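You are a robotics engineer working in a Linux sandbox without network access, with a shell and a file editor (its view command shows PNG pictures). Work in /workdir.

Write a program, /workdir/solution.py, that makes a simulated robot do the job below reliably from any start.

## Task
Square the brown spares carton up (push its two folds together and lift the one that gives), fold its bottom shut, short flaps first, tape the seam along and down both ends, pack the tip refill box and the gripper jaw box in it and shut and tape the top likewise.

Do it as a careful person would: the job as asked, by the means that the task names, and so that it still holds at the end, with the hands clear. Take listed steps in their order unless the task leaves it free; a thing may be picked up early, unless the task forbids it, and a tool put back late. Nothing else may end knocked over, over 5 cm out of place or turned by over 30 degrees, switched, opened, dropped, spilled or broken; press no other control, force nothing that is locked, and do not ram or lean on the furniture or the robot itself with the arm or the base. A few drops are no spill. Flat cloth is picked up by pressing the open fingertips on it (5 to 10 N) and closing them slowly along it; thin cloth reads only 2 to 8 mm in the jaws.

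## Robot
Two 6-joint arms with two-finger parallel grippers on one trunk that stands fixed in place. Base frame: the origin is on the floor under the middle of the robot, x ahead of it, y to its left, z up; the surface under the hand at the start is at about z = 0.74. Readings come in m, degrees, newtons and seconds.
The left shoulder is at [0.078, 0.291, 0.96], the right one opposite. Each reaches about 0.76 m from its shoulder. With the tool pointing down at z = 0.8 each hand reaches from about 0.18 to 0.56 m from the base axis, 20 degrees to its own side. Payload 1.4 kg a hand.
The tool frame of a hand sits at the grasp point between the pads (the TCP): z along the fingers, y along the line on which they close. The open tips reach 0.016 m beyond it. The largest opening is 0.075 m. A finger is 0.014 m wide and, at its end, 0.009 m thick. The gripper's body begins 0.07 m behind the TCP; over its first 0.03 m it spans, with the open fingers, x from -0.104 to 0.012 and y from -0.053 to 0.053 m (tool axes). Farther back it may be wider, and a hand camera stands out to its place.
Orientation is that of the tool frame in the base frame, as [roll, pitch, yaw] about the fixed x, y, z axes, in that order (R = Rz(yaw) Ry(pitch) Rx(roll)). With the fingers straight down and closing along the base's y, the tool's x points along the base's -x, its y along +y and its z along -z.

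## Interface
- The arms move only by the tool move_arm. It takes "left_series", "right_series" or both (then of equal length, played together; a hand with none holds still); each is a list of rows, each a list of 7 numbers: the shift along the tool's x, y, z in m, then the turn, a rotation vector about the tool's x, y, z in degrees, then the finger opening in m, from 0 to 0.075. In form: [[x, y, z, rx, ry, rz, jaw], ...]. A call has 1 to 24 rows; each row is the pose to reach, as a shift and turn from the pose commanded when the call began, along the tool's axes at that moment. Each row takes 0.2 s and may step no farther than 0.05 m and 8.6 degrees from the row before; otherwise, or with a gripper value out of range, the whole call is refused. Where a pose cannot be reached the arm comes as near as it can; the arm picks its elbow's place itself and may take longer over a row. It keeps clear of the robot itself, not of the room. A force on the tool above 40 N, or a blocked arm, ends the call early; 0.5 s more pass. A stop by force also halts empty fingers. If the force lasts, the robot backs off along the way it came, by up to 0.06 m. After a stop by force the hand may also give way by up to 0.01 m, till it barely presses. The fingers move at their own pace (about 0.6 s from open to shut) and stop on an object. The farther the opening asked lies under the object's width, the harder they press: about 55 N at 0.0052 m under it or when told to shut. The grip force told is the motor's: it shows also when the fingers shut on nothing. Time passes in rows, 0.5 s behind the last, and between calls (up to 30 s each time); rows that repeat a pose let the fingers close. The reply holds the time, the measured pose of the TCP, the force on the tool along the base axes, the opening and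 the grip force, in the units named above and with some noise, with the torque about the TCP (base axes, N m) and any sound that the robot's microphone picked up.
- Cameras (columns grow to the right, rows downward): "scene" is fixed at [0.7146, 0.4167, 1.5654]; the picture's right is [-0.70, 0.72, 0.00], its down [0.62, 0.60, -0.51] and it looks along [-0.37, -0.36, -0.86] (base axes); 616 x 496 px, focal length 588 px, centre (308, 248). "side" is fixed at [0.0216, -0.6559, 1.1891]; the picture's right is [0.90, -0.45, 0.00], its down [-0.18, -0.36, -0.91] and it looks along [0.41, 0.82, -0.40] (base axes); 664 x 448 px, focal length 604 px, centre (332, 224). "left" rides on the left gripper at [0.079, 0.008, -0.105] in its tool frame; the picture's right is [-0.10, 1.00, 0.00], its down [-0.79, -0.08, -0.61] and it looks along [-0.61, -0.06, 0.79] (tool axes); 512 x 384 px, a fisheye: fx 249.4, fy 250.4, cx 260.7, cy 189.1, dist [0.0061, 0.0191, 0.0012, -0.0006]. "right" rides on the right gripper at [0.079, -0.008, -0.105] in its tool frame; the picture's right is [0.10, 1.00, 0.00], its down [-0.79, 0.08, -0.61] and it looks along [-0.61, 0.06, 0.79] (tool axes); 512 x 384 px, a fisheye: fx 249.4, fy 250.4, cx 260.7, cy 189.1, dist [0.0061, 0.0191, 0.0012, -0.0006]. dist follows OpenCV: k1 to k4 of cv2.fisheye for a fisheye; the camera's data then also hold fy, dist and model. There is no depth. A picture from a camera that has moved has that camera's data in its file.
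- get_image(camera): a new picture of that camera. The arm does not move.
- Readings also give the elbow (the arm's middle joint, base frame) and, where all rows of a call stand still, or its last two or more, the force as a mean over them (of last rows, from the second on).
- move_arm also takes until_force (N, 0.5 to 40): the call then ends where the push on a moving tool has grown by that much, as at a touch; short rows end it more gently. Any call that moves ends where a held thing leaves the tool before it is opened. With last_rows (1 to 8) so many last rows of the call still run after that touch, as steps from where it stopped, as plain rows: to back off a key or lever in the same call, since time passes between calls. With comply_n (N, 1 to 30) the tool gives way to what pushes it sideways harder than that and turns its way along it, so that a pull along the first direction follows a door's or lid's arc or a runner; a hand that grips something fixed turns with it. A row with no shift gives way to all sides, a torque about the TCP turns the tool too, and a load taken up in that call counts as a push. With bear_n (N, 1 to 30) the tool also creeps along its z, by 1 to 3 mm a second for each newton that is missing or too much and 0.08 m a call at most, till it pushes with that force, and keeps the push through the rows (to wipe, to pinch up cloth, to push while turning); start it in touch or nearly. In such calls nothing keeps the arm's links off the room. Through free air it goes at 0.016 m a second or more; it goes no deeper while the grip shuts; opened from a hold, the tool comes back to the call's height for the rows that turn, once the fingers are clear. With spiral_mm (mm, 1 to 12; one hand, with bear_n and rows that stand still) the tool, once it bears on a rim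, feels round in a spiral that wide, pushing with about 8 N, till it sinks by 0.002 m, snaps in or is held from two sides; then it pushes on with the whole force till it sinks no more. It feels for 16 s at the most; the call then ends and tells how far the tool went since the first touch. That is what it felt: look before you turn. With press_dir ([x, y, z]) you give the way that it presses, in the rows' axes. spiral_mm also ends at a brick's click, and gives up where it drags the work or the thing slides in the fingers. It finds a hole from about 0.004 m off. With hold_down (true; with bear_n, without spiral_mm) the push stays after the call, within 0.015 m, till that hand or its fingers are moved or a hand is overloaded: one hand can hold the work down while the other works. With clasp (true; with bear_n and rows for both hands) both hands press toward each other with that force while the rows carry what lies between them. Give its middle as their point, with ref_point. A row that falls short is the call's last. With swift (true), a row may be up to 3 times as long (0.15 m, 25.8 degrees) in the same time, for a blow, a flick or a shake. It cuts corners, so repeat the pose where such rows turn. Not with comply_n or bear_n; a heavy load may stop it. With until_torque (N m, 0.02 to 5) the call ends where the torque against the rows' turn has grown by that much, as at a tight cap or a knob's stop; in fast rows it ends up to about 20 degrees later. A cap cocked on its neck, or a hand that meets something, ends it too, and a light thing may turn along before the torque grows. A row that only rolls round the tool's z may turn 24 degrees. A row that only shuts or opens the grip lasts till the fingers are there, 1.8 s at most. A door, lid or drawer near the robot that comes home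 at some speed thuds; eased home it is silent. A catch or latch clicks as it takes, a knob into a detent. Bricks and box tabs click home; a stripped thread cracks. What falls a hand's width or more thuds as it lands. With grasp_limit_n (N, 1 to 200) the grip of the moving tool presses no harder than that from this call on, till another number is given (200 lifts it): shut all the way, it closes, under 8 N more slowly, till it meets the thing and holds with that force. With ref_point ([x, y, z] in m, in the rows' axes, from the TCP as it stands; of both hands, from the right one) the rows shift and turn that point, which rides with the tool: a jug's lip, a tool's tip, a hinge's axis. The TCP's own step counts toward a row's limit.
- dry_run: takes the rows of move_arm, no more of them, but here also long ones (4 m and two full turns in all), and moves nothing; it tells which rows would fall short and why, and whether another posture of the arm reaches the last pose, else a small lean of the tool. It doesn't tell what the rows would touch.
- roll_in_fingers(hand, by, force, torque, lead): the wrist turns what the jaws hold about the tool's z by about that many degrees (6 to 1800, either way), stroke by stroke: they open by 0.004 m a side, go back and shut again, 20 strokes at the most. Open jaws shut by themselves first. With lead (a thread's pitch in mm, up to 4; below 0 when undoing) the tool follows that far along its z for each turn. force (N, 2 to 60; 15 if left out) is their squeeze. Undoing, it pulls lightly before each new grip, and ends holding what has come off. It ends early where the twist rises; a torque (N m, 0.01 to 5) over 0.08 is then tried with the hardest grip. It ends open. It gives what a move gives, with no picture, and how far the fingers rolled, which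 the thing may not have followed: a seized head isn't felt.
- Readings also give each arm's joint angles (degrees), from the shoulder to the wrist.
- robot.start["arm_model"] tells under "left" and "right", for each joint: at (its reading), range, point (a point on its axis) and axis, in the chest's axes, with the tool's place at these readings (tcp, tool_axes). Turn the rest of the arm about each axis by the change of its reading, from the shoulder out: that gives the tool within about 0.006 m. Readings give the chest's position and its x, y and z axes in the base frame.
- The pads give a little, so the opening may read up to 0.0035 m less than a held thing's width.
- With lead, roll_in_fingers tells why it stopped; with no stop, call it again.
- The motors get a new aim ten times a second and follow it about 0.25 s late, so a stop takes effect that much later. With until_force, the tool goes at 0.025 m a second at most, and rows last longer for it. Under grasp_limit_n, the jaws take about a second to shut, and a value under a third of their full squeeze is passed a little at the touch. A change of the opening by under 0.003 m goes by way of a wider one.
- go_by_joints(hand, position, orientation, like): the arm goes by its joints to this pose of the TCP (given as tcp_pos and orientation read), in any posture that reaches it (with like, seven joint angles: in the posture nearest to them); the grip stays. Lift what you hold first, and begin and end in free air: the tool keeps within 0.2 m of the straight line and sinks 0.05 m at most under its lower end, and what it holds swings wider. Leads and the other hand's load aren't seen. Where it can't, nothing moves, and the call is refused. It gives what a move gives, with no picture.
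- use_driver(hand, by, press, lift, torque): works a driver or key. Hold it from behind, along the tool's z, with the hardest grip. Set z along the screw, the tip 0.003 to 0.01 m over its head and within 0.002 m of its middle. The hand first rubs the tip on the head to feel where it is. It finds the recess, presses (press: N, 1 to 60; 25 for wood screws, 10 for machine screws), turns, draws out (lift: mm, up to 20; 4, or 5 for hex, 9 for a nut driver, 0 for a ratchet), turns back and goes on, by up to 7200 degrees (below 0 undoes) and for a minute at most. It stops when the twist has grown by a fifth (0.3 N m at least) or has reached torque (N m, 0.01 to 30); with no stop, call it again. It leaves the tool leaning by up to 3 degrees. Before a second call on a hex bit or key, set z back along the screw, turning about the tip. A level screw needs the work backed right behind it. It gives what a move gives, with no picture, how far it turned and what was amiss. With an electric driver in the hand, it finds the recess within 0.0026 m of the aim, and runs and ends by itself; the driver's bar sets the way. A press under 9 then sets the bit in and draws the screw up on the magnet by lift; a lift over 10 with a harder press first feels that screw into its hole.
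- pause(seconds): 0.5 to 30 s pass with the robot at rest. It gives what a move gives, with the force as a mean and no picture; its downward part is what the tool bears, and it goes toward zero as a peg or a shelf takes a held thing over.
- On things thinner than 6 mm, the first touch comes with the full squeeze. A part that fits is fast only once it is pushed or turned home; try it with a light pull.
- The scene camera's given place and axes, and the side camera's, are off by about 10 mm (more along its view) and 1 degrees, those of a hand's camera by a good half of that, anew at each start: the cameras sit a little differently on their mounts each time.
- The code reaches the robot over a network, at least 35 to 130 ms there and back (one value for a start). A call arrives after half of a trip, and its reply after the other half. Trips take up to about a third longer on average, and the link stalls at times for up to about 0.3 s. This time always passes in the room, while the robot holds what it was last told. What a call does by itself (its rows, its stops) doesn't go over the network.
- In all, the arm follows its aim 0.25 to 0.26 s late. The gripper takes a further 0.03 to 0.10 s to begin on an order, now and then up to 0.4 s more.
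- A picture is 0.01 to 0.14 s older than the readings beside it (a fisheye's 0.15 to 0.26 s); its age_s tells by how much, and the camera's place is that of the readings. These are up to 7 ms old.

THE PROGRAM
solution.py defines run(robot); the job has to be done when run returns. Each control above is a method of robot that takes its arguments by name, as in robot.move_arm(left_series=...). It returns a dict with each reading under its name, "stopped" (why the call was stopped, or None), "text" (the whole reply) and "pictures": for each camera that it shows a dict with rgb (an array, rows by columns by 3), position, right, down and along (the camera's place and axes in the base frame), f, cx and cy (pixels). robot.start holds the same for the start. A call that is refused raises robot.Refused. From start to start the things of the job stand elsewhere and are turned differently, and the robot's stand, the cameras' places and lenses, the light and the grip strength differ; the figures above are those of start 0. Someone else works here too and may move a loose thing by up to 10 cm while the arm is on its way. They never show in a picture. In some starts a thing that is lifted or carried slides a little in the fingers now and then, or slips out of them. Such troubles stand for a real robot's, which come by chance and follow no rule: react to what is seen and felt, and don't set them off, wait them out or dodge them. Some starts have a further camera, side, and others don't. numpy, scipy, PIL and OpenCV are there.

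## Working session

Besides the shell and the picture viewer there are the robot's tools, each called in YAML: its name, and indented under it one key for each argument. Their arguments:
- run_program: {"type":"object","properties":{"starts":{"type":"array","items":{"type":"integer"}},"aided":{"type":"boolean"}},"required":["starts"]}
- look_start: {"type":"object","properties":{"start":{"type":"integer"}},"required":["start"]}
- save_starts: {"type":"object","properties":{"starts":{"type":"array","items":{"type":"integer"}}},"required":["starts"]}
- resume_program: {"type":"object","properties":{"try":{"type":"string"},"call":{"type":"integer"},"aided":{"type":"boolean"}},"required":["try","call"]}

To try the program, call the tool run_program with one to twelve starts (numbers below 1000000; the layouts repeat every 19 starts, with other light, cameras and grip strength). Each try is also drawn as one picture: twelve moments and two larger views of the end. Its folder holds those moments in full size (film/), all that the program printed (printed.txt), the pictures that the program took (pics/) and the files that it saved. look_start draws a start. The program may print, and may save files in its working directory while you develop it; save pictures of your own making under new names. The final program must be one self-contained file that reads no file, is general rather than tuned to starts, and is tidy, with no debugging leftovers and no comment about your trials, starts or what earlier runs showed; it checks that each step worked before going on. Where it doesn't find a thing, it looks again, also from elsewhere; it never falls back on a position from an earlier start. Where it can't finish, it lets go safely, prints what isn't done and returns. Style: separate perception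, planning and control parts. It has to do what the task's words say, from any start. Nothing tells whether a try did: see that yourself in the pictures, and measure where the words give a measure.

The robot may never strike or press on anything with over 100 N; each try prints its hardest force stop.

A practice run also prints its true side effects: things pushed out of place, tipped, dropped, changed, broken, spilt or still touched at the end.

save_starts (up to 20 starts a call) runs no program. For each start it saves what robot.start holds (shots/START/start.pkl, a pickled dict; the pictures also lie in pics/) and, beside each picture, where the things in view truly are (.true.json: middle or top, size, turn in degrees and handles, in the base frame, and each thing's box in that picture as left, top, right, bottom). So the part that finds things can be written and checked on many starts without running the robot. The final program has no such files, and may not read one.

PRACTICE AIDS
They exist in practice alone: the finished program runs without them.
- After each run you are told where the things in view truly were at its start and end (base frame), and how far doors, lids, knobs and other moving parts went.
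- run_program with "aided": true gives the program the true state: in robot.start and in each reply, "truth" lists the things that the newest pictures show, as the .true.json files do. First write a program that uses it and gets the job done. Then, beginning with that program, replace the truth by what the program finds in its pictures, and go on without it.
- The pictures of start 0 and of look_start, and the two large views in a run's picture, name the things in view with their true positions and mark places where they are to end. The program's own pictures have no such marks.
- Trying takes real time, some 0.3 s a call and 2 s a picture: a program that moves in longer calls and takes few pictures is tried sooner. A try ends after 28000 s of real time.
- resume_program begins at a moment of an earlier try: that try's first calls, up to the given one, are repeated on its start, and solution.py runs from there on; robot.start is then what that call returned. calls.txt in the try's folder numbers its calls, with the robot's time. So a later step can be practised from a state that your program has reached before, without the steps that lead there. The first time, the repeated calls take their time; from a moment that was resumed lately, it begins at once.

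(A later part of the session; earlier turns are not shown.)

run_program:
  starts: [85,86,87,88,89,90,91]

```text
start 85: the program ran to its end; ended at 1197 s after 671 calls; force stops 0; side effects: none; picture: runs/091_start85/film.png
truly, at the start (base frame, m): brown spares carton middle [0.377, 0.124, 0.742], turned -63.0 degrees; tip refill box middle [0.427, 0.354, 0.761], turned -7.0 degrees; brown spares carton inside top [0.337, 0.103, 0.813], turned -63.0 degrees; gripper jaw box middle [0.452, -0.199, 0.758], turned 6.0 degrees; blue tape gun middle [0.28, -0.329, 0.769], turned -82.0 degrees; brown spares carton left wall middle [0.36, 0.155, 0.748], turned to 2.0 degrees (shut 90.0, open 0.0); brown spares carton left top flap middle [0.434, 0.193, 0.748], turned to 0.0 degrees (shut 90.0, open 0.0); brown spares carton left bottom flap middle [0.287, 0.117, 0.748], turned to 0.0 degrees (shut 90.0, open 0.0); brown spares carton front top flap middle [0.453, 0.163, 0.742], turned to 0.0 degrees (shut 90.0, open 0.0); brown spares carton front bottom flap middle [0.3, 0.084, 0.742], turned to 0.0 degrees (shut 90.0, open 0.0); brown spares carton back wall middle [0.441, -0.001, 0.751], turned to 178.0 degrees (shut 90.0, open 0.0); brown spares carton back top flap middle [0.518, 0.039, 0.751], turned to 0.0 degrees (shut 90.0, open 0.0); brown spares carton back bottom flap middle [0.364, -0.04, 0.751], turned to 0.0 degrees (shut 90.0, open 0.0); brown spares carton right wall middle [0.457, -0.032, 0.744], turned to 2.0 degrees (shut 90.0, open 0.0); brown spares carton right top flap middle [0.53, 0.006, 0.744], turned to -0.0 degrees (shut 90.0, open 0.0); brown spares carton right bottom flap middle [0.384, -0.07, 0.744],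 turned to -0.0 degrees (shut 90.0, open 0.0)
truly, at the end (base frame, m): brown spares carton middle [0.457, 0.025, 0.792], turned -33.0 degrees; tip refill box middle [0.376, -0.059, 0.768], turned -33.0 degrees; brown spares carton inside top [0.418, -0.035, 0.748], turned -33.0 degrees; gripper jaw box middle [0.418, -0.006, 0.765], turned 145.0 degrees; blue tape gun middle [0.276, -0.332, 0.769], turned -81.0 degrees; brown spares carton back top flap middle [0.401, -0.067, 0.843], turned to 90.1 degrees (shut 90.0, open 0.0); brown spares carton back wall middle [0.382, -0.097, 0.792], turned to 91.5 degrees (shut 90.0, open 0.0); brown spares carton right top flap middle [0.479, -0.075, 0.836], turned to 95.3 degrees (shut 90.0, open 0.0); brown spares carton left top flap middle [0.36, 0.004, 0.839], turned to 90.0 degrees (shut 90.0, open 0.0); brown spares carton left wall middle [0.33, 0.022, 0.792], turned to 88.5 degrees (shut 90.0, open 0.0); brown spares carton front top flap middle [0.438, -0.004, 0.843], turned to 90.3 degrees (shut 90.0, open 0.0); brown spares carton right wall middle [0.509, -0.094, 0.792], turned to 88.5 degrees (shut 90.0, open 0.0); brown spares carton back bottom flap middle [0.401, -0.067, 0.742], turned to 90.0 degrees (shut 90.0, open 0.0); brown spares carton left bottom flap middle [0.36, 0.004, 0.745], turned to 89.7 degrees (shut 90.0, open 0.0); brown spares carton front bottom flap middle [0.438, -0.004, 0.742], turned to 90.0 degrees (shut 90.0, open 0.0)
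truly, parts that move: brown spares carton left wall turns from 90 (shut) to 0 (open) degrees: 2 at the start, 2 to 135 on the way, 88.5 at the end; brown spares carton left top flap turns from 90 (shut) to 0 (open) degrees: 0 at the start, -42.6 to 133.6 on the way, 90 at the end; brown spares carton left bottom flap turns from 90 (shut) to 0 (open) degrees: 0 at the start, 0 to 160.2 on the way, 89.7 at the end; brown spares carton front top flap turns from 90 (shut) to 0 (open) degrees: 0 at the start, -1.6 to 90.4 on the way, 90.3 at the end; brown spares carton front bottom flap turns from 90 (shut) to 0 (open) degrees: 0 at the start, -0.6 to 90.5 on the way, 90 at the end; brown spares carton back wall turns from 90 (shut) to 0 (open) degrees: 178 at the start, 45 to 178 on the way, 91.5 at the end; brown spares carton back top flap turns from 90 (shut) to 0 (open) degrees: 0 at the start, 0 to 90.4 on the way, 90.1 at the end; brown spares carton back bottom flap turns from 90 (shut) to 0 (open) degrees: 0 at the start, -1.5 to 90.5 on the way, 90 at the end
The carton is packed, shut and taped.

start 86: the program ran to its end; ended at 1265 s after 700 calls; force stops 1, the hardest at 40 N; side effects: none; picture: runs/091_start86/film.png
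truly, at the start (base frame, m): brown spares carton middle [0.363, -0.002, 0.742], turned -59.0 degrees; tip refill box middle [0.391, 0.257, 0.761], turned -16.0 degrees; brown spares carton inside top [0.325, -0.025, 0.813], turned -59.0 degrees; gripper jaw box middle [0.579, -0.369, 0.758], turned -167.0 degrees; brown spares carton back bottom flap middle [0.362, -0.166, 0.751], turned to 0.0 degrees (shut 90.0, open 0.0); brown spares carton back wall middle [0.435, -0.121, 0.751], turned to 178.0 degrees (shut 90.0, open 0.0); brown spares carton front bottom flap middle [0.289, -0.046, 0.742], turned to 0.0 degrees (shut 90.0, open 0.0); brown spares carton back top flap middle [0.509, -0.077, 0.751], turned to 0.0 degrees (shut 90.0, open 0.0); brown spares carton left bottom flap middle [0.274, -0.014, 0.748], turned to 0.0 degrees (shut 90.0, open 0.0); brown spares carton left wall middle [0.345, 0.029, 0.748], turned to 2.0 degrees (shut 90.0, open 0.0); blue tape gun middle [0.33, -0.379, 0.769], turned -82.0 degrees; brown spares carton front top flap middle [0.437, 0.043, 0.742], turned to 0.0 degrees (shut 90.0, open 0.0); brown spares carton left top flap middle [0.416, 0.071, 0.748], turned to 0.0 degrees (shut 90.0, open 0.0); leaflet middle [0.713, -0.047, 0.873], turned -97.0 degrees
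truly, at the end (base frame, m): brown spares carton middle [0.463, 0.019, 0.792], turned -34.0 degrees; tip refill box middle [0.385, -0.067, 0.768], turned -34.0 degrees; brown spares carton inside top [0.423, -0.041, 0.748], turned -34.0 degrees; gripper jaw box middle [0.425, -0.014, 0.765], turned -33.0 degrees; blue tape gun middle [0.329, -0.394, 0.769], turned -81.0 degrees; brown spares carton back top flap middle [0.406, -0.073, 0.843], turned to 90.1 degrees (shut 90.0, open 0.0); brown spares carton back wall middle [0.386, -0.103, 0.792], turned to 91.6 degrees (shut 90.0, open 0.0); brown spares carton right top flap middle [0.483, -0.083, 0.836], turned to 95.7 degrees (shut 90.0, open 0.0); brown spares carton left top flap middle [0.366, -0.002, 0.839], turned to 90.0 degrees (shut 90.0, open 0.0); brown spares carton left wall middle [0.336, 0.018, 0.792], turned to 88.4 degrees (shut 90.0, open 0.0); brown spares carton front top flap middle [0.443, -0.011, 0.843], turned to 90.3 degrees (shut 90.0, open 0.0); brown spares carton right wall middle [0.513, -0.102, 0.792], turned to 88.4 degrees (shut 90.0, open 0.0); brown spares carton back bottom flap middle [0.406, -0.073, 0.742], turned to 90.0 degrees (shut 90.0, open 0.0); brown spares carton left bottom flap middle [0.366, -0.002, 0.745], turned to 89.7 degrees (shut 90.0, open 0.0); brown spares carton front bottom flap middle [0.443, -0.011, 0.742], turned to 90.0 degrees (shut 90.0, open 0.0)
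truly, parts that move: brown spares carton back bottom flap turns from 90 (shut) to 0 (open) degrees: 0 at the start, -0.4 to 90.5 on the way, 90 at the end; brown spares carton back wall turns from 90 (shut) to 0 (open) degrees: 178 at the start, 45 to 178 on the way, 91.6 at the end; brown spares carton front bottom flap turns from 90 (shut) to 0 (open) degrees: 0 at the start, 0 to 90.5 on the way, 90 at the end; brown spares carton back top flap turns from 90 (shut) to 0 (open) degrees: 0 at the start, -4 to 90.4 on the way, 90.1 at the end; brown spares carton left bottom flap turns from 90 (shut) to 0 (open) degrees: 0 at the start, 0 to 160.3 on the way, 89.7 at the end; brown spares carton left wall turns from 90 (shut) to 0 (open) degrees: 2 at the start, 2 to 135 on the way, 88.4 at the end; brown spares carton front top flap turns from 90 (shut) to 0 (open) degrees: 0 at the start, -0.6 to 90.4 on the way, 90.3 at the end; brown spares carton left top flap turns from 90 (shut) to 0 (open) degrees: 0 at the start, -42.9 to 133.6 on the way, 90 at the end
A step was interrupted: stopped in row 3 (left hand): the force on the tool passed its limit at 40 N (the readings are from after the stop); the commanded pose is now the measured one.
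The carton is packed, shut and taped.

start 87: the program ran to its end; ended at 1222 s after 697 calls; force stops 0; side effects: none; picture: runs/091_start87/film.png
truly, at the start (base frame, m): brown spares carton middle [0.447, 0.057, 0.742], turned -122.0 degrees; tip refill box middle [0.516, 0.3, 0.761], turned -117.0 degrees; brown spares carton inside top [0.409, 0.081, 0.813], turned -122.0 degrees; gripper jaw box middle [0.582, -0.341, 0.758], turned 148.0 degrees; blue tape gun middle [0.33, -0.379, 0.769], turned -82.0 degrees; brown spares carton right top flap middle [0.423, -0.135, 0.744], turned to -0.0 degrees (shut 90.0, open 0.0); plunger middle [0.51, 0.866, 0.778], turned -90.0 degrees; brown spares carton right wall middle [0.353, -0.091, 0.744], turned to 2.0 degrees (shut 90.0, open 0.0); drive bar middle [0.335, 0.925, 0.761], turned -90.0 degrees; brown spares carton back top flap middle [0.445, -0.107, 0.751], turned to 0.0 degrees (shut 90.0, open 0.0); clamp plate middle [0.405, 0.925, 0.759], turned -90.0 degrees; plate rest middle [0.37, 0.925, 0.748], turned -90.0 degrees; brown spares carton back wall middle [0.372, -0.061, 0.751], turned to 178.0 degrees (shut 90.0, open 0.0)
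truly, at the end (base frame, m): brown spares carton middle [0.462, 0.013, 0.792], turned -35.0 degrees; tip refill box middle [0.374, -0.066, 0.768], turned 146.0 degrees; brown spares carton inside top [0.421, -0.046, 0.748], turned -35.0 degrees; gripper jaw box middle [0.421, -0.017, 0.765], turned -34.0 degrees; blue tape gun middle [0.337, -0.379, 0.769], turned -80.0 degrees; brown spares carton back top flap middle [0.403, -0.078, 0.843], turned to 90.3 degrees (shut 90.0, open 0.0); brown spares carton back wall middle [0.383, -0.107, 0.792], turned to 91.6 degrees (shut 90.0, open 0.0); brown spares carton right top flap middle [0.48, -0.089, 0.836], turned to 94.9 degrees (shut 90.0, open 0.0); brown spares carton left top flap middle [0.364, -0.006, 0.839], turned to 90.0 degrees (shut 90.0, open 0.0); brown spares carton left wall middle [0.334, 0.014, 0.792], turned to 88.4 degrees (shut 90.0, open 0.0); brown spares carton front top flap middle [0.441, -0.016, 0.843], turned to 90.3 degrees (shut 90.0, open 0.0); brown spares carton right wall middle [0.51, -0.108, 0.792], turned to 88.4 degrees (shut 90.0, open 0.0); brown spares carton back bottom flap middle [0.403, -0.078, 0.742], turned to 90.0 degrees (shut 90.0, open 0.0); brown spares carton left bottom flap middle [0.364, -0.006, 0.745], turned to 89.7 degrees (shut 90.0, open 0.0); brown spares carton front bottom flap middle [0.441, -0.016, 0.742], turned to 90.0 degrees (shut 90.0, open 0.0)
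truly, parts that move: brown spares carton right top flap turns from 90 (shut) to 0 (open) degrees: -0 at the start, -40.6 to 160.2 on the way, 94.9 at the end; brown spares carton right wall turns from 90 (shut) to 0 (open) degrees: 2 at the start, 2 to 135 on the way, 88.4 at the end; brown spares carton back top flap turns from 90 (shut) to 0 (open) degrees: 0 at the start, -1.3 to 90.6 on the way, 90.3 at the end; brown spares carton back wall turns from 90 (shut) to 0 (open) degrees: 178 at the start, 45 to 178 on the way, 91.6 at the end; brown spares carton left bottom flap turns from 90 (shut) to 0 (open) degrees: 0 at the start, 0 to 160.4 on the way, 89.7 at the end; brown spares carton front bottom flap turns from 90 (shut) to 0 (open) degrees: 0 at the start, 0 to 90.5 on the way, 90 at the end; brown spares carton left wall turns from 90 (shut) to 0 (open) degrees: 2 at the start, 2 to 135 on the way, 88.4 at the end; brown spares carton back bottom flap turns from 90 (shut) to 0 (open) degrees: 0 at the start, -0.3 to 90.5 on the way, 90 at the end
The carton is packed, shut and taped.

start 88: the program ran to its end; ended at 1232 s after 705 calls; force stops 0; side effects: none; picture: runs/091_start88/film.png
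truly, at the start (base frame, m): brown spares carton middle [0.374, 0.122, 0.742], turned -86.0 degrees; tip refill box middle [0.488, 0.367, 0.761], turned -111.0 degrees; brown spares carton inside top [0.33, 0.119, 0.813], turned -86.0 degrees; gripper jaw box middle [0.467, -0.25, 0.758], turned 139.0 degrees; blue tape gun middle [0.28, -0.329, 0.769], turned -82.0 degrees; plunger middle [0.46, 0.916, 0.778], turned -90.0 degrees; drive bar middle [0.285, 0.975, 0.761], turned -90.0 degrees; brown spares carton right bottom flap middle [0.306, -0.059, 0.744], turned to -0.0 degrees (shut 90.0, open 0.0); brown spares carton right wall middle [0.388, -0.052, 0.744], turned to 2.0 degrees (shut 90.0, open 0.0); clamp plate middle [0.355, 0.975, 0.759], turned -90.0 degrees
truly, at the end (base frame, m): brown spares carton middle [0.46, 0.02, 0.792], turned -34.0 degrees; tip refill box middle [0.378, -0.061, 0.768], turned 147.0 degrees; brown spares carton inside top [0.42, -0.039, 0.748], turned -34.0 degrees; gripper jaw box middle [0.423, -0.009, 0.765], turned -37.0 degrees; blue tape gun middle [0.276, -0.333, 0.769], turned -84.0 degrees; brown spares carton back top flap middle [0.403, -0.071, 0.843], turned to 90.2 degrees (shut 90.0, open 0.0); brown spares carton back wall middle [0.383, -0.101, 0.792], turned to 91.5 degrees (shut 90.0, open 0.0); brown spares carton right top flap middle [0.48, -0.081, 0.836], turned to 94.9 degrees (shut 90.0, open 0.0); brown spares carton left top flap middle [0.363, 0.0, 0.839], turned to 89.8 degrees (shut 90.0, open 0.0); brown spares carton left wall middle [0.333, 0.02, 0.792], turned to 88.5 degrees (shut 90.0, open 0.0); brown spares carton front top flap middle [0.44, -0.009, 0.843], turned to 89.9 degrees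 (shut 90.0, open 0.0); brown spares carton right wall middle [0.51, -0.1, 0.792], turned to 88.5 degrees (shut 90.0, open 0.0); brown spares carton back bottom flap middle [0.403, -0.071, 0.742], turned to 90.0 degrees (shut 90.0, open 0.0); brown spares carton left bottom flap middle [0.363, 0.0, 0.745], turned to 89.7 degrees (shut 90.0, open 0.0); brown spares carton front bottom flap middle [0.44, -0.009, 0.742], turned to 90.0 degrees (shut 90.0, open 0.0)
truly, parts that move: brown spares carton right bottom flap turns from 90 (shut) to 0 (open) degrees: -0 at the start, -0 to 160.1 on the way, 89.7 at the end; brown spares carton right wall turns from 90 (shut) to 0 (open) degrees: 2 at the start, 2 to 135 on the way, 88.5 at the end; brown spares carton left wall turns from 90 (shut) to 0 (open) degrees: 2 at the start, 2 to 135 on the way, 88.5 at the end; brown spares carton left bottom flap turns from 90 (shut) to 0 (open) degrees: 0 at the start, 0 to 160.1 on the way, 89.7 at the end; brown spares carton left top flap turns from 90 (shut) to 0 (open) degrees: 0 at the start, -40.2 to 133.5 on the way, 89.8 at the end; brown spares carton front bottom flap turns from 90 (shut) to 0 (open) degrees: 0 at the start, 0 to 90.5 on the way, 90 at the end; brown spares carton front top flap turns from 90 (shut) to 0 (open) degrees: 0 at the start, -1.2 to 89.9 on the way, 89.9 at the end; brown spares carton back wall turns from 90 (shut) to 0 (open) degrees: 178 at the start, 45 to 178 on the way, 91.5 at the end
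The carton is packed, shut and taped.

start 89: the program ran to its end; ended at 1342 s after 779 calls; force stops 0; side effects: none; picture: runs/091_start89/film.png
truly, at the start (base frame, m): brown spares carton middle [0.38, 0.008, 0.742], turned -101.0 degrees; tip refill box middle [0.41, 0.324, 0.761], turned -34.0 degrees; brown spares carton inside top [0.336, 0.016, 0.813], turned -101.0 degrees; gripper jaw box middle [0.485, -0.34, 0.758], turned 105.0 degrees; brown spares carton back bottom flap middle [0.268, -0.113, 0.751], turned to 0.0 degrees (shut 90.0, open 0.0); brown spares carton back wall middle [0.352, -0.129, 0.751], turned to 178.0 degrees (shut 90.0, open 0.0); brown spares carton left bottom flap middle [0.306, 0.058, 0.748], turned to 0.0 degrees (shut 90.0, open 0.0); brown spares carton back top flap middle [0.437, -0.146, 0.751], turned to 0.0 degrees (shut 90.0, open 0.0); brown spares carton left wall middle [0.387, 0.042, 0.748], turned to 2.0 degrees (shut 90.0, open 0.0); brown spares carton front bottom flap middle [0.295, 0.025, 0.742], turned to 0.0 degrees (shut 90.0, open 0.0); brown spares carton left top flap middle [0.468, 0.026, 0.748], turned to 0.0 degrees (shut 90.0, open 0.0); brown spares carton front top flap middle [0.465, -0.009, 0.742], turned to 0.0 degrees (shut 90.0, open 0.0); leaflet middle [0.676, -0.084, 0.873], turned -97.0 degrees; blue tape gun middle [0.28, -0.429, 0.769], turned -82.0 degrees
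truly, at the end (base frame, m): brown spares carton middle [0.462, 0.018, 0.792], turned -36.0 degrees; tip refill box middle [0.377, -0.062, 0.768], turned -36.0 degrees; brown spares carton inside top [0.42, -0.041, 0.748], turned -36.0 degrees; gripper jaw box middle [0.422, -0.01, 0.765], turned -39.0 degrees; blue tape gun middle [0.281, -0.429, 0.769], turned -81.0 degrees; brown spares carton back top flap middle [0.402, -0.072, 0.843], turned to 90.2 degrees (shut 90.0, open 0.0); brown spares carton back wall middle [0.381, -0.101, 0.792], turned to 91.6 degrees (shut 90.0, open 0.0); brown spares carton right top flap middle [0.479, -0.084, 0.836], turned to 95.1 degrees (shut 90.0, open 0.0); brown spares carton left top flap middle [0.365, 0.001, 0.839], turned to 89.8 degrees (shut 90.0, open 0.0); brown spares carton left wall middle [0.335, 0.021, 0.792], turned to 88.4 degrees (shut 90.0, open 0.0); brown spares carton right wall middle [0.508, -0.104, 0.792], turned to 88.4 degrees (shut 90.0, open 0.0); brown spares carton front top flap middle [0.441, -0.011, 0.844], turned to 89.2 degrees (shut 90.0, open 0.0); brown spares carton back bottom flap middle [0.402, -0.072, 0.742], turned to 90.0 degrees (shut 90.0, open 0.0); brown spares carton left bottom flap middle [0.365, 0.001, 0.745], turned to 89.7 degrees (shut 90.0, open 0.0); brown spares carton front bottom flap middle [0.441, -0.011, 0.742], turned to 90.0 degrees (shut 90.0, open 0.0)
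truly, parts that move: brown spares carton back bottom flap turns from 90 (shut) to 0 (open) degrees: 0 at the start, -1.5 to 90.5 on the way, 90 at the end; brown spares carton back wall turns from 90 (shut) to 0 (open) degrees: 178 at the start, 45 to 178 on the way, 91.6 at the end; brown spares carton left bottom flap turns from 90 (shut) to 0 (open) degrees: 0 at the start, 0 to 159.9 on the way, 89.7 at the end; brown spares carton back top flap turns from 90 (shut) to 0 (open) degrees: 0 at the start, -2.3 to 90.6 on the way, 90.2 at the end; brown spares carton left wall turns from 90 (shut) to 0 (open) degrees: 2 at the start, 2 to 135 on the way, 88.4 at the end; brown spares carton front bottom flap turns from 90 (shut) to 0 (open) degrees: 0 at the start, -1.4 to 90.5 on the way, 90 at the end; brown spares carton left top flap turns from 90 (shut) to 0 (open) degrees: 0 at the start, -46.5 to 133.6 on the way, 89.8 at the end; brown spares carton front top flap turns from 90 (shut) to 0 (open) degrees: 0 at the start, -2.3 to 89.2 on the way, 89.2 at the end
A step was interrupted: the tape gun slipped from the fingers.
A step was interrupted: stopped in row 1 (right hand): the held thing left the tool; the commanded pose is now the measured one.
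A step was interrupted: stopped in row 3 (right hand): the held thing left the tool; the commanded pose is now the measured one.
A step was interrupted: the tape gun slipped from the fingers.
A step was interrupted: stopped in row 1 (right hand): the held thing left the tool; the commanded pose is now the measured one.
A step was interrupted: stopped in row 1 (right hand): the held thing left the tool; the commanded pose is now the measured one.
The carton is packed, shut and taped.

start 90: the program ran to its end; ended at 1366 s after 726 calls; force stops 0; side effects: none; picture: runs/091_start90/film.png
truly, at the start (base frame, m): brown spares carton middle [0.472, 0.131, 0.742], turned -85.0 degrees; tip refill box middle [0.474, 0.351, 0.761], turned -91.0 degrees; brown spares carton inside top [0.427, 0.127, 0.813], turned -85.0 degrees; gripper jaw box middle [0.618, -0.192, 0.758], turned -130.0 degrees; blue tape gun middle [0.33, -0.279, 0.769], turned -82.0 degrees; brown spares carton right bottom flap middle [0.405, -0.05, 0.744], turned to -0.0 degrees (shut 90.0, open 0.0)
truly, at the end (base frame, m): brown spares carton middle [0.465, 0.027, 0.792], turned -32.0 degrees; tip refill box middle [0.383, -0.057, 0.768], turned -32.0 degrees; brown spares carton inside top [0.427, -0.034, 0.748], turned -32.0 degrees; gripper jaw box middle [0.427, -0.006, 0.765], turned -32.0 degrees; blue tape gun middle [0.33, -0.283, 0.769], turned -84.0 degrees; brown spares carton back top flap middle [0.411, -0.066, 0.843], turned to 90.2 degrees (shut 90.0, open 0.0); brown spares carton back wall middle [0.392, -0.097, 0.792], turned to 91.5 degrees (shut 90.0, open 0.0); brown spares carton right top flap middle [0.488, -0.073, 0.836],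 turned to 95.4 degrees (shut 90.0, open 0.0); brown spares carton left top flap middle [0.369, 0.004, 0.839], turned to 90.0 degrees (shut 90.0, open 0.0); brown spares carton left wall middle [0.338, 0.022, 0.792], turned to 88.5 degrees (shut 90.0, open 0.0); brown spares carton front top flap middle [0.446, -0.003, 0.843], turned to 90.3 degrees (shut 90.0, open 0.0); brown spares carton right wall middle [0.519, -0.092, 0.792], turned to 88.5 degrees (shut 90.0, open 0.0); brown spares carton back bottom flap middle [0.411, -0.066, 0.742], turned to 90.0 degrees (shut 90.0, open 0.0); brown spares carton right bottom flap middle [0.488, -0.073, 0.745], turned to 89.7 degrees (shut 90.0, open 0.0); brown spares carton left bottom flap middle [0.369, 0.004, 0.745], turned to 89.7 degrees (shut 90.0, open 0.0); brown spares carton front bottom flap middle [0.446, -0.003, 0.742], turned to 90.0 degrees (shut 90.0, open 0.0)
truly, parts that move: brown spares carton right bottom flap turns from 90 (shut) to 0 (open) degrees: -0 at the start, -0 to 159.7 on the way, 89.7 at the end; brown spares carton left bottom flap turns from 90 (shut) to 0 (open) degrees: 0 at the start, 0 to 160 on the way, 89.7 at the end; brown spares carton front bottom flap turns from 90 (shut) to 0 (open) degrees: 0 at the start, 0 to 90.5 on the way, 90 at the end; brown spares carton left wall turns from 90 (shut) to 0 (open) degrees: 2 at the start, 2 to 135 on the way, 88.5 at the end; brown spares carton left top flap turns from 90 (shut) to 0 (open) degrees: 0 at the start, -44.4 to 133.6 on the way, 90 at the end; brown spares carton back bottom flap turns from 90 (shut) to 0 (open) degrees: 0 at the start, -1.5 to 90.5 on the way, 90 at the end; brown spares carton front top flap turns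 from 90 (shut) to 0 (open) degrees: 0 at the start, -2.1 to 90.4 on the way, 90.3 at the end; brown spares carton back wall turns from 90 (shut) to 0 (open) degrees: 178 at the start, 45 to 178 on the way, 91.5 at the end
A step was interrupted: the fingers met the gripper jaw box.
The carton is packed, shut and taped.

start 91: the program ran to its end; ended at 1207 s after 671 calls; force stops 0; side effects: none; picture: runs/091_start91/film.png
truly, at the start (base frame, m): brown spares carton middle [0.402, 0.006, 0.742], turned -119.0 degrees; tip refill box middle [0.595, 0.313, 0.761], turned 46.0 degrees; brown spares carton inside top [0.363, 0.028, 0.813], turned -119.0 degrees; gripper jaw box middle [0.467, -0.464, 0.758], turned -60.0 degrees; blue tape gun middle [0.28, -0.429, 0.769], turned -82.0 degrees; plunger middle [0.46, 0.816, 0.778], turned -90.0 degrees; brown spares carton right top flap middle [0.389, -0.187, 0.744], turned to -0.0 degrees (shut 90.0, open 0.0); plunger middle [0.46, 0.862, 0.778], turned -90.0 degrees; clamp plate middle [0.355, 0.875, 0.759], turned -90.0 degrees; drive bar middle [0.285, 0.875, 0.761], turned -90.0 degrees; plate rest middle [0.32, 0.875, 0.748], turned -90.0 degrees; brown spares carton back top flap middle [0.409, -0.158, 0.751], turned to 0.0 degrees (shut 90.0, open 0.0); brown spares carton right wall middle [0.316, -0.147, 0.744], turned to 2.0 degrees (shut 90.0, open 0.0); plunger block middle [0.46, 0.885, 0.757], turned -90.0 degrees; plunger middle [0.46, 0.908, 0.778], turned -90.0 degrees
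truly, at the end (base frame, m): brown spares carton middle [0.471, 0.03, 0.792], turned -33.0 degrees; tip refill box middle [0.395, -0.05, 0.768], turned -27.0 degrees; brown spares carton inside top [0.432, -0.031, 0.748], turned -33.0 degrees; gripper jaw box middle [0.431, 0.009, 0.765], turned 150.0 degrees; blue tape gun middle [0.277, -0.429, 0.769], turned -84.0 degrees; brown spares carton back top flap middle [0.415, -0.063, 0.843], turned to 90.0 degrees (shut 90.0, open 0.0); brown spares carton back wall middle [0.396, -0.093, 0.792], turned to 91.5 degrees (shut 90.0, open 0.0); brown spares carton right top flap middle [0.493, -0.071, 0.836], turned to 95.2 degrees (shut 90.0, open 0.0); brown spares carton left top flap middle [0.374, 0.007, 0.839], turned to 90.0 degrees (shut 90.0, open 0.0); brown spares carton left wall middle [0.343, 0.026, 0.792], turned to 88.5 degrees (shut 90.0, open 0.0); brown spares carton front top flap middle [0.451, 0.0, 0.843], turned to 90.3 degrees (shut 90.0, open 0.0); brown spares carton right wall middle [0.523, -0.089, 0.792], turned to 88.5 degrees (shut 90.0, open 0.0); brown spares carton back bottom flap middle [0.415, -0.063, 0.742], turned to 90.0 degrees (shut 90.0, open 0.0); brown spares carton right bottom flap middle [0.493, -0.07, 0.745], turned to 89.7 degrees (shut 90.0, open 0.0); brown spares carton left bottom flap middle [0.374, 0.007, 0.745], turned to 89.7 degrees (shut 90.0, open 0.0); brown spares carton front bottom flap middle [0.451, 0.0, 0.742], turned to 90.0 degrees (shut 90.0, open 0.0)
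truly, parts that move: brown spares carton right top flap turns from 90 (shut) to 0 (open) degrees: -0 at the start, -38.9 to 160.1 on the way, 95.2 at the end; brown spares carton back top flap turns from 90 (shut) to 0 (open) degrees: 0 at the start, -0.5 to 90.1 on the way, 90 at the end; brown spares carton right wall turns from 90 (shut) to 0 (open) degrees: 2 at the start, 2 to 135 on the way, 88.5 at the end; brown spares carton left bottom flap turns from 90 (shut) to 0 (open) degrees: 0 at the start, 0 to 159.9 on the way, 89.7 at the end; brown spares carton front bottom flap turns from 90 (shut) to 0 (open) degrees: 0 at the start, -1 to 90.7 on the way, 90 at the end; brown spares carton left wall turns from 90 (shut) to 0 (open) degrees: 2 at the start, 2 to 135 on the way, 88.5 at the end; brown spares carton left top flap turns from 90 (shut) to 0 (open) degrees: 0 at the start, -45.2 to 133.6 on the way, 90 at the end; brown spares carton back bottom flap turns from 90 (shut) to 0 (open) degrees: 0 at the start, -0.5 to 90.5 on the way, 90 at the end
A step was interrupted: the tip refill box has moved.
The carton is packed, shut and taped.
```

```bash
cd /workdir && md5sum solution.py && export OMP_NUM_THREADS=1 && python3 t/ends_b.py 091 && cp tmp/a.png tmp/b.png && python3 t/tails.py 091 && cp tmp/a.png tmp/c.png
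```

```text
f6ead48028aaf44566e4362f109f61b5  solution.py
091_start85 [[379], [700]]
091_start86 [[407], [729]]
091_start87 [[397], [723]]
091_start88 [[411], [729]]
091_start89 [[445], [809]]
091_start90 [[382], [755]]
091_start91 [[372], [700]]
```

View /workdir/tmp/b.png

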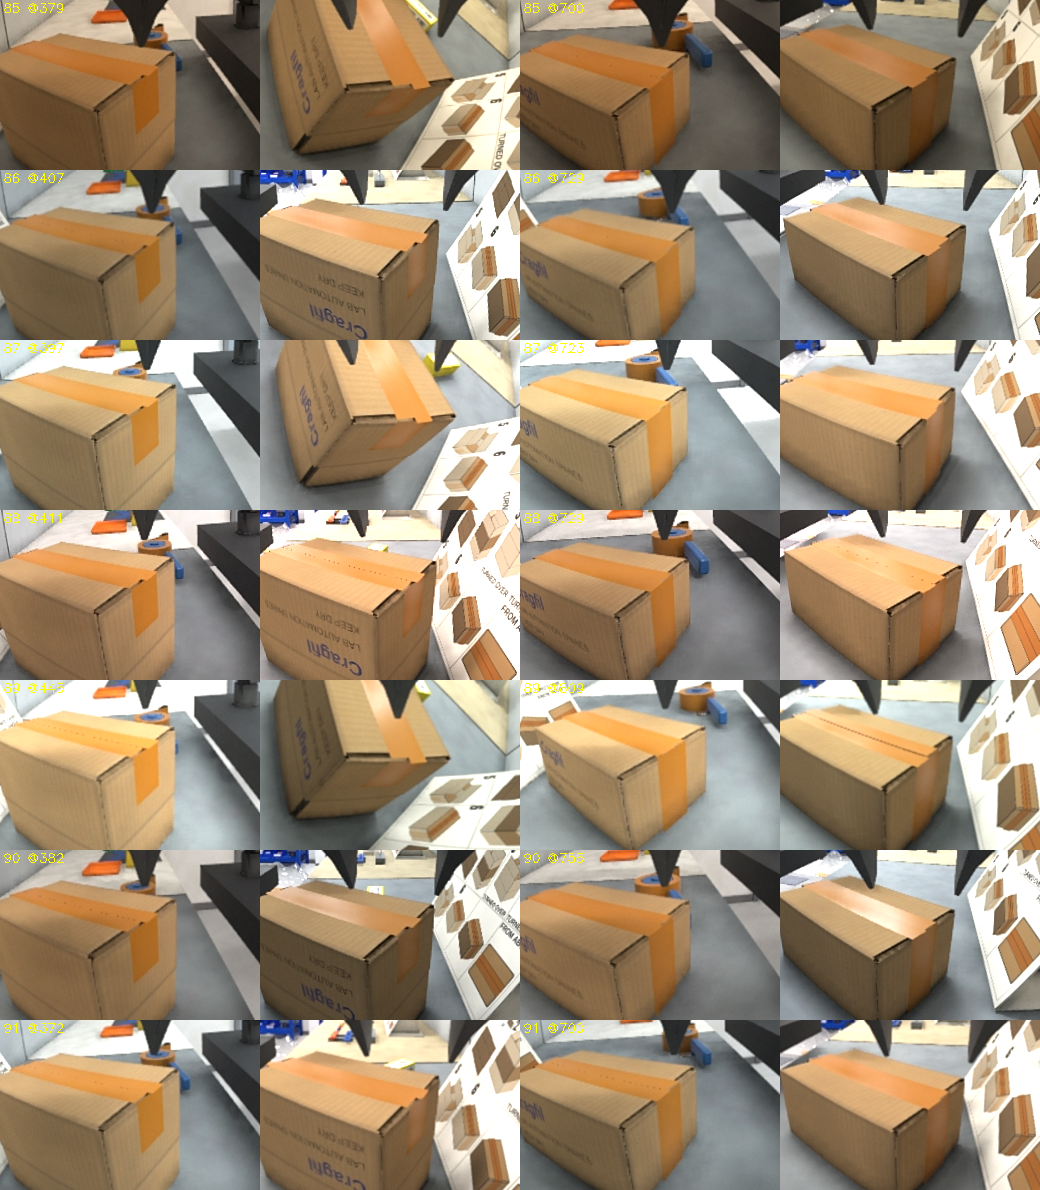

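View /workdir/tmp/c.png

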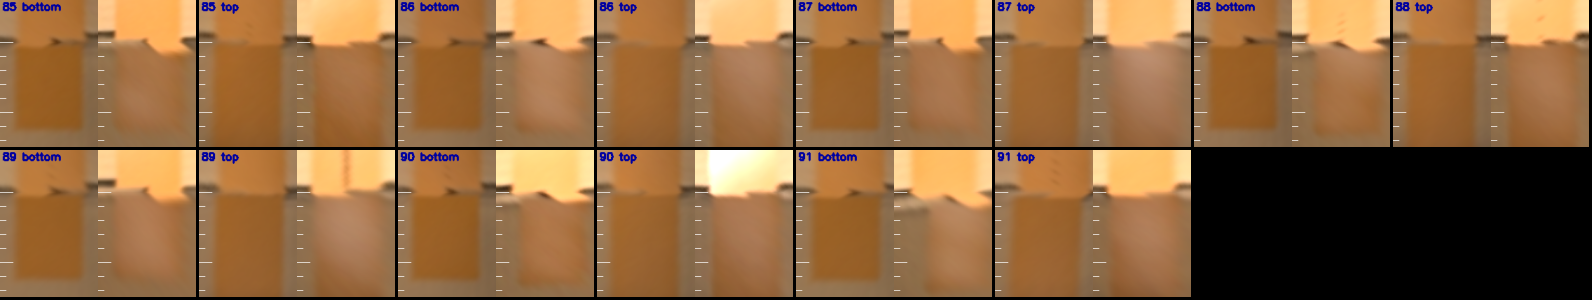

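```bash
cd /workdir && md5sum solution.py && wc solution.py && ls
```

```text
f6ead48028aaf44566e4362f109f61b5  solution.py
  2664  15493 132756 solution.py
__pycache__
build.sh
cal.py
cal2.py
dev.py
exp1.py
exp10.py
exp11.py
exp12.py
exp13.py
exp14.py
exp15.py
exp16.py
exp17.py
exp18.py
exp19.py
exp2.py
exp20.py
exp21.py
exp22.py
exp23.py
exp24.py
exp25.py
exp26.py
exp27.py
exp28.py
exp29.py
exp2_sq.py
exp3.py
exp30.py
exp4.py
exp5.py
exp6.py
exp7.py
exp8.py
exp9.py
exp9_pop.py
final18.py
fitf.py
fitk.py
lg.py
lg.sh
lgs.sh
mk.sh
mock.py
pics
runs
s
s_bak11
s_bak12
s_bak13
s_bak14
s_bak15
s_bak16
s_bak18
sh.py
shots
solution.py
src
start0
sub.py
t
tmp
util.py
```

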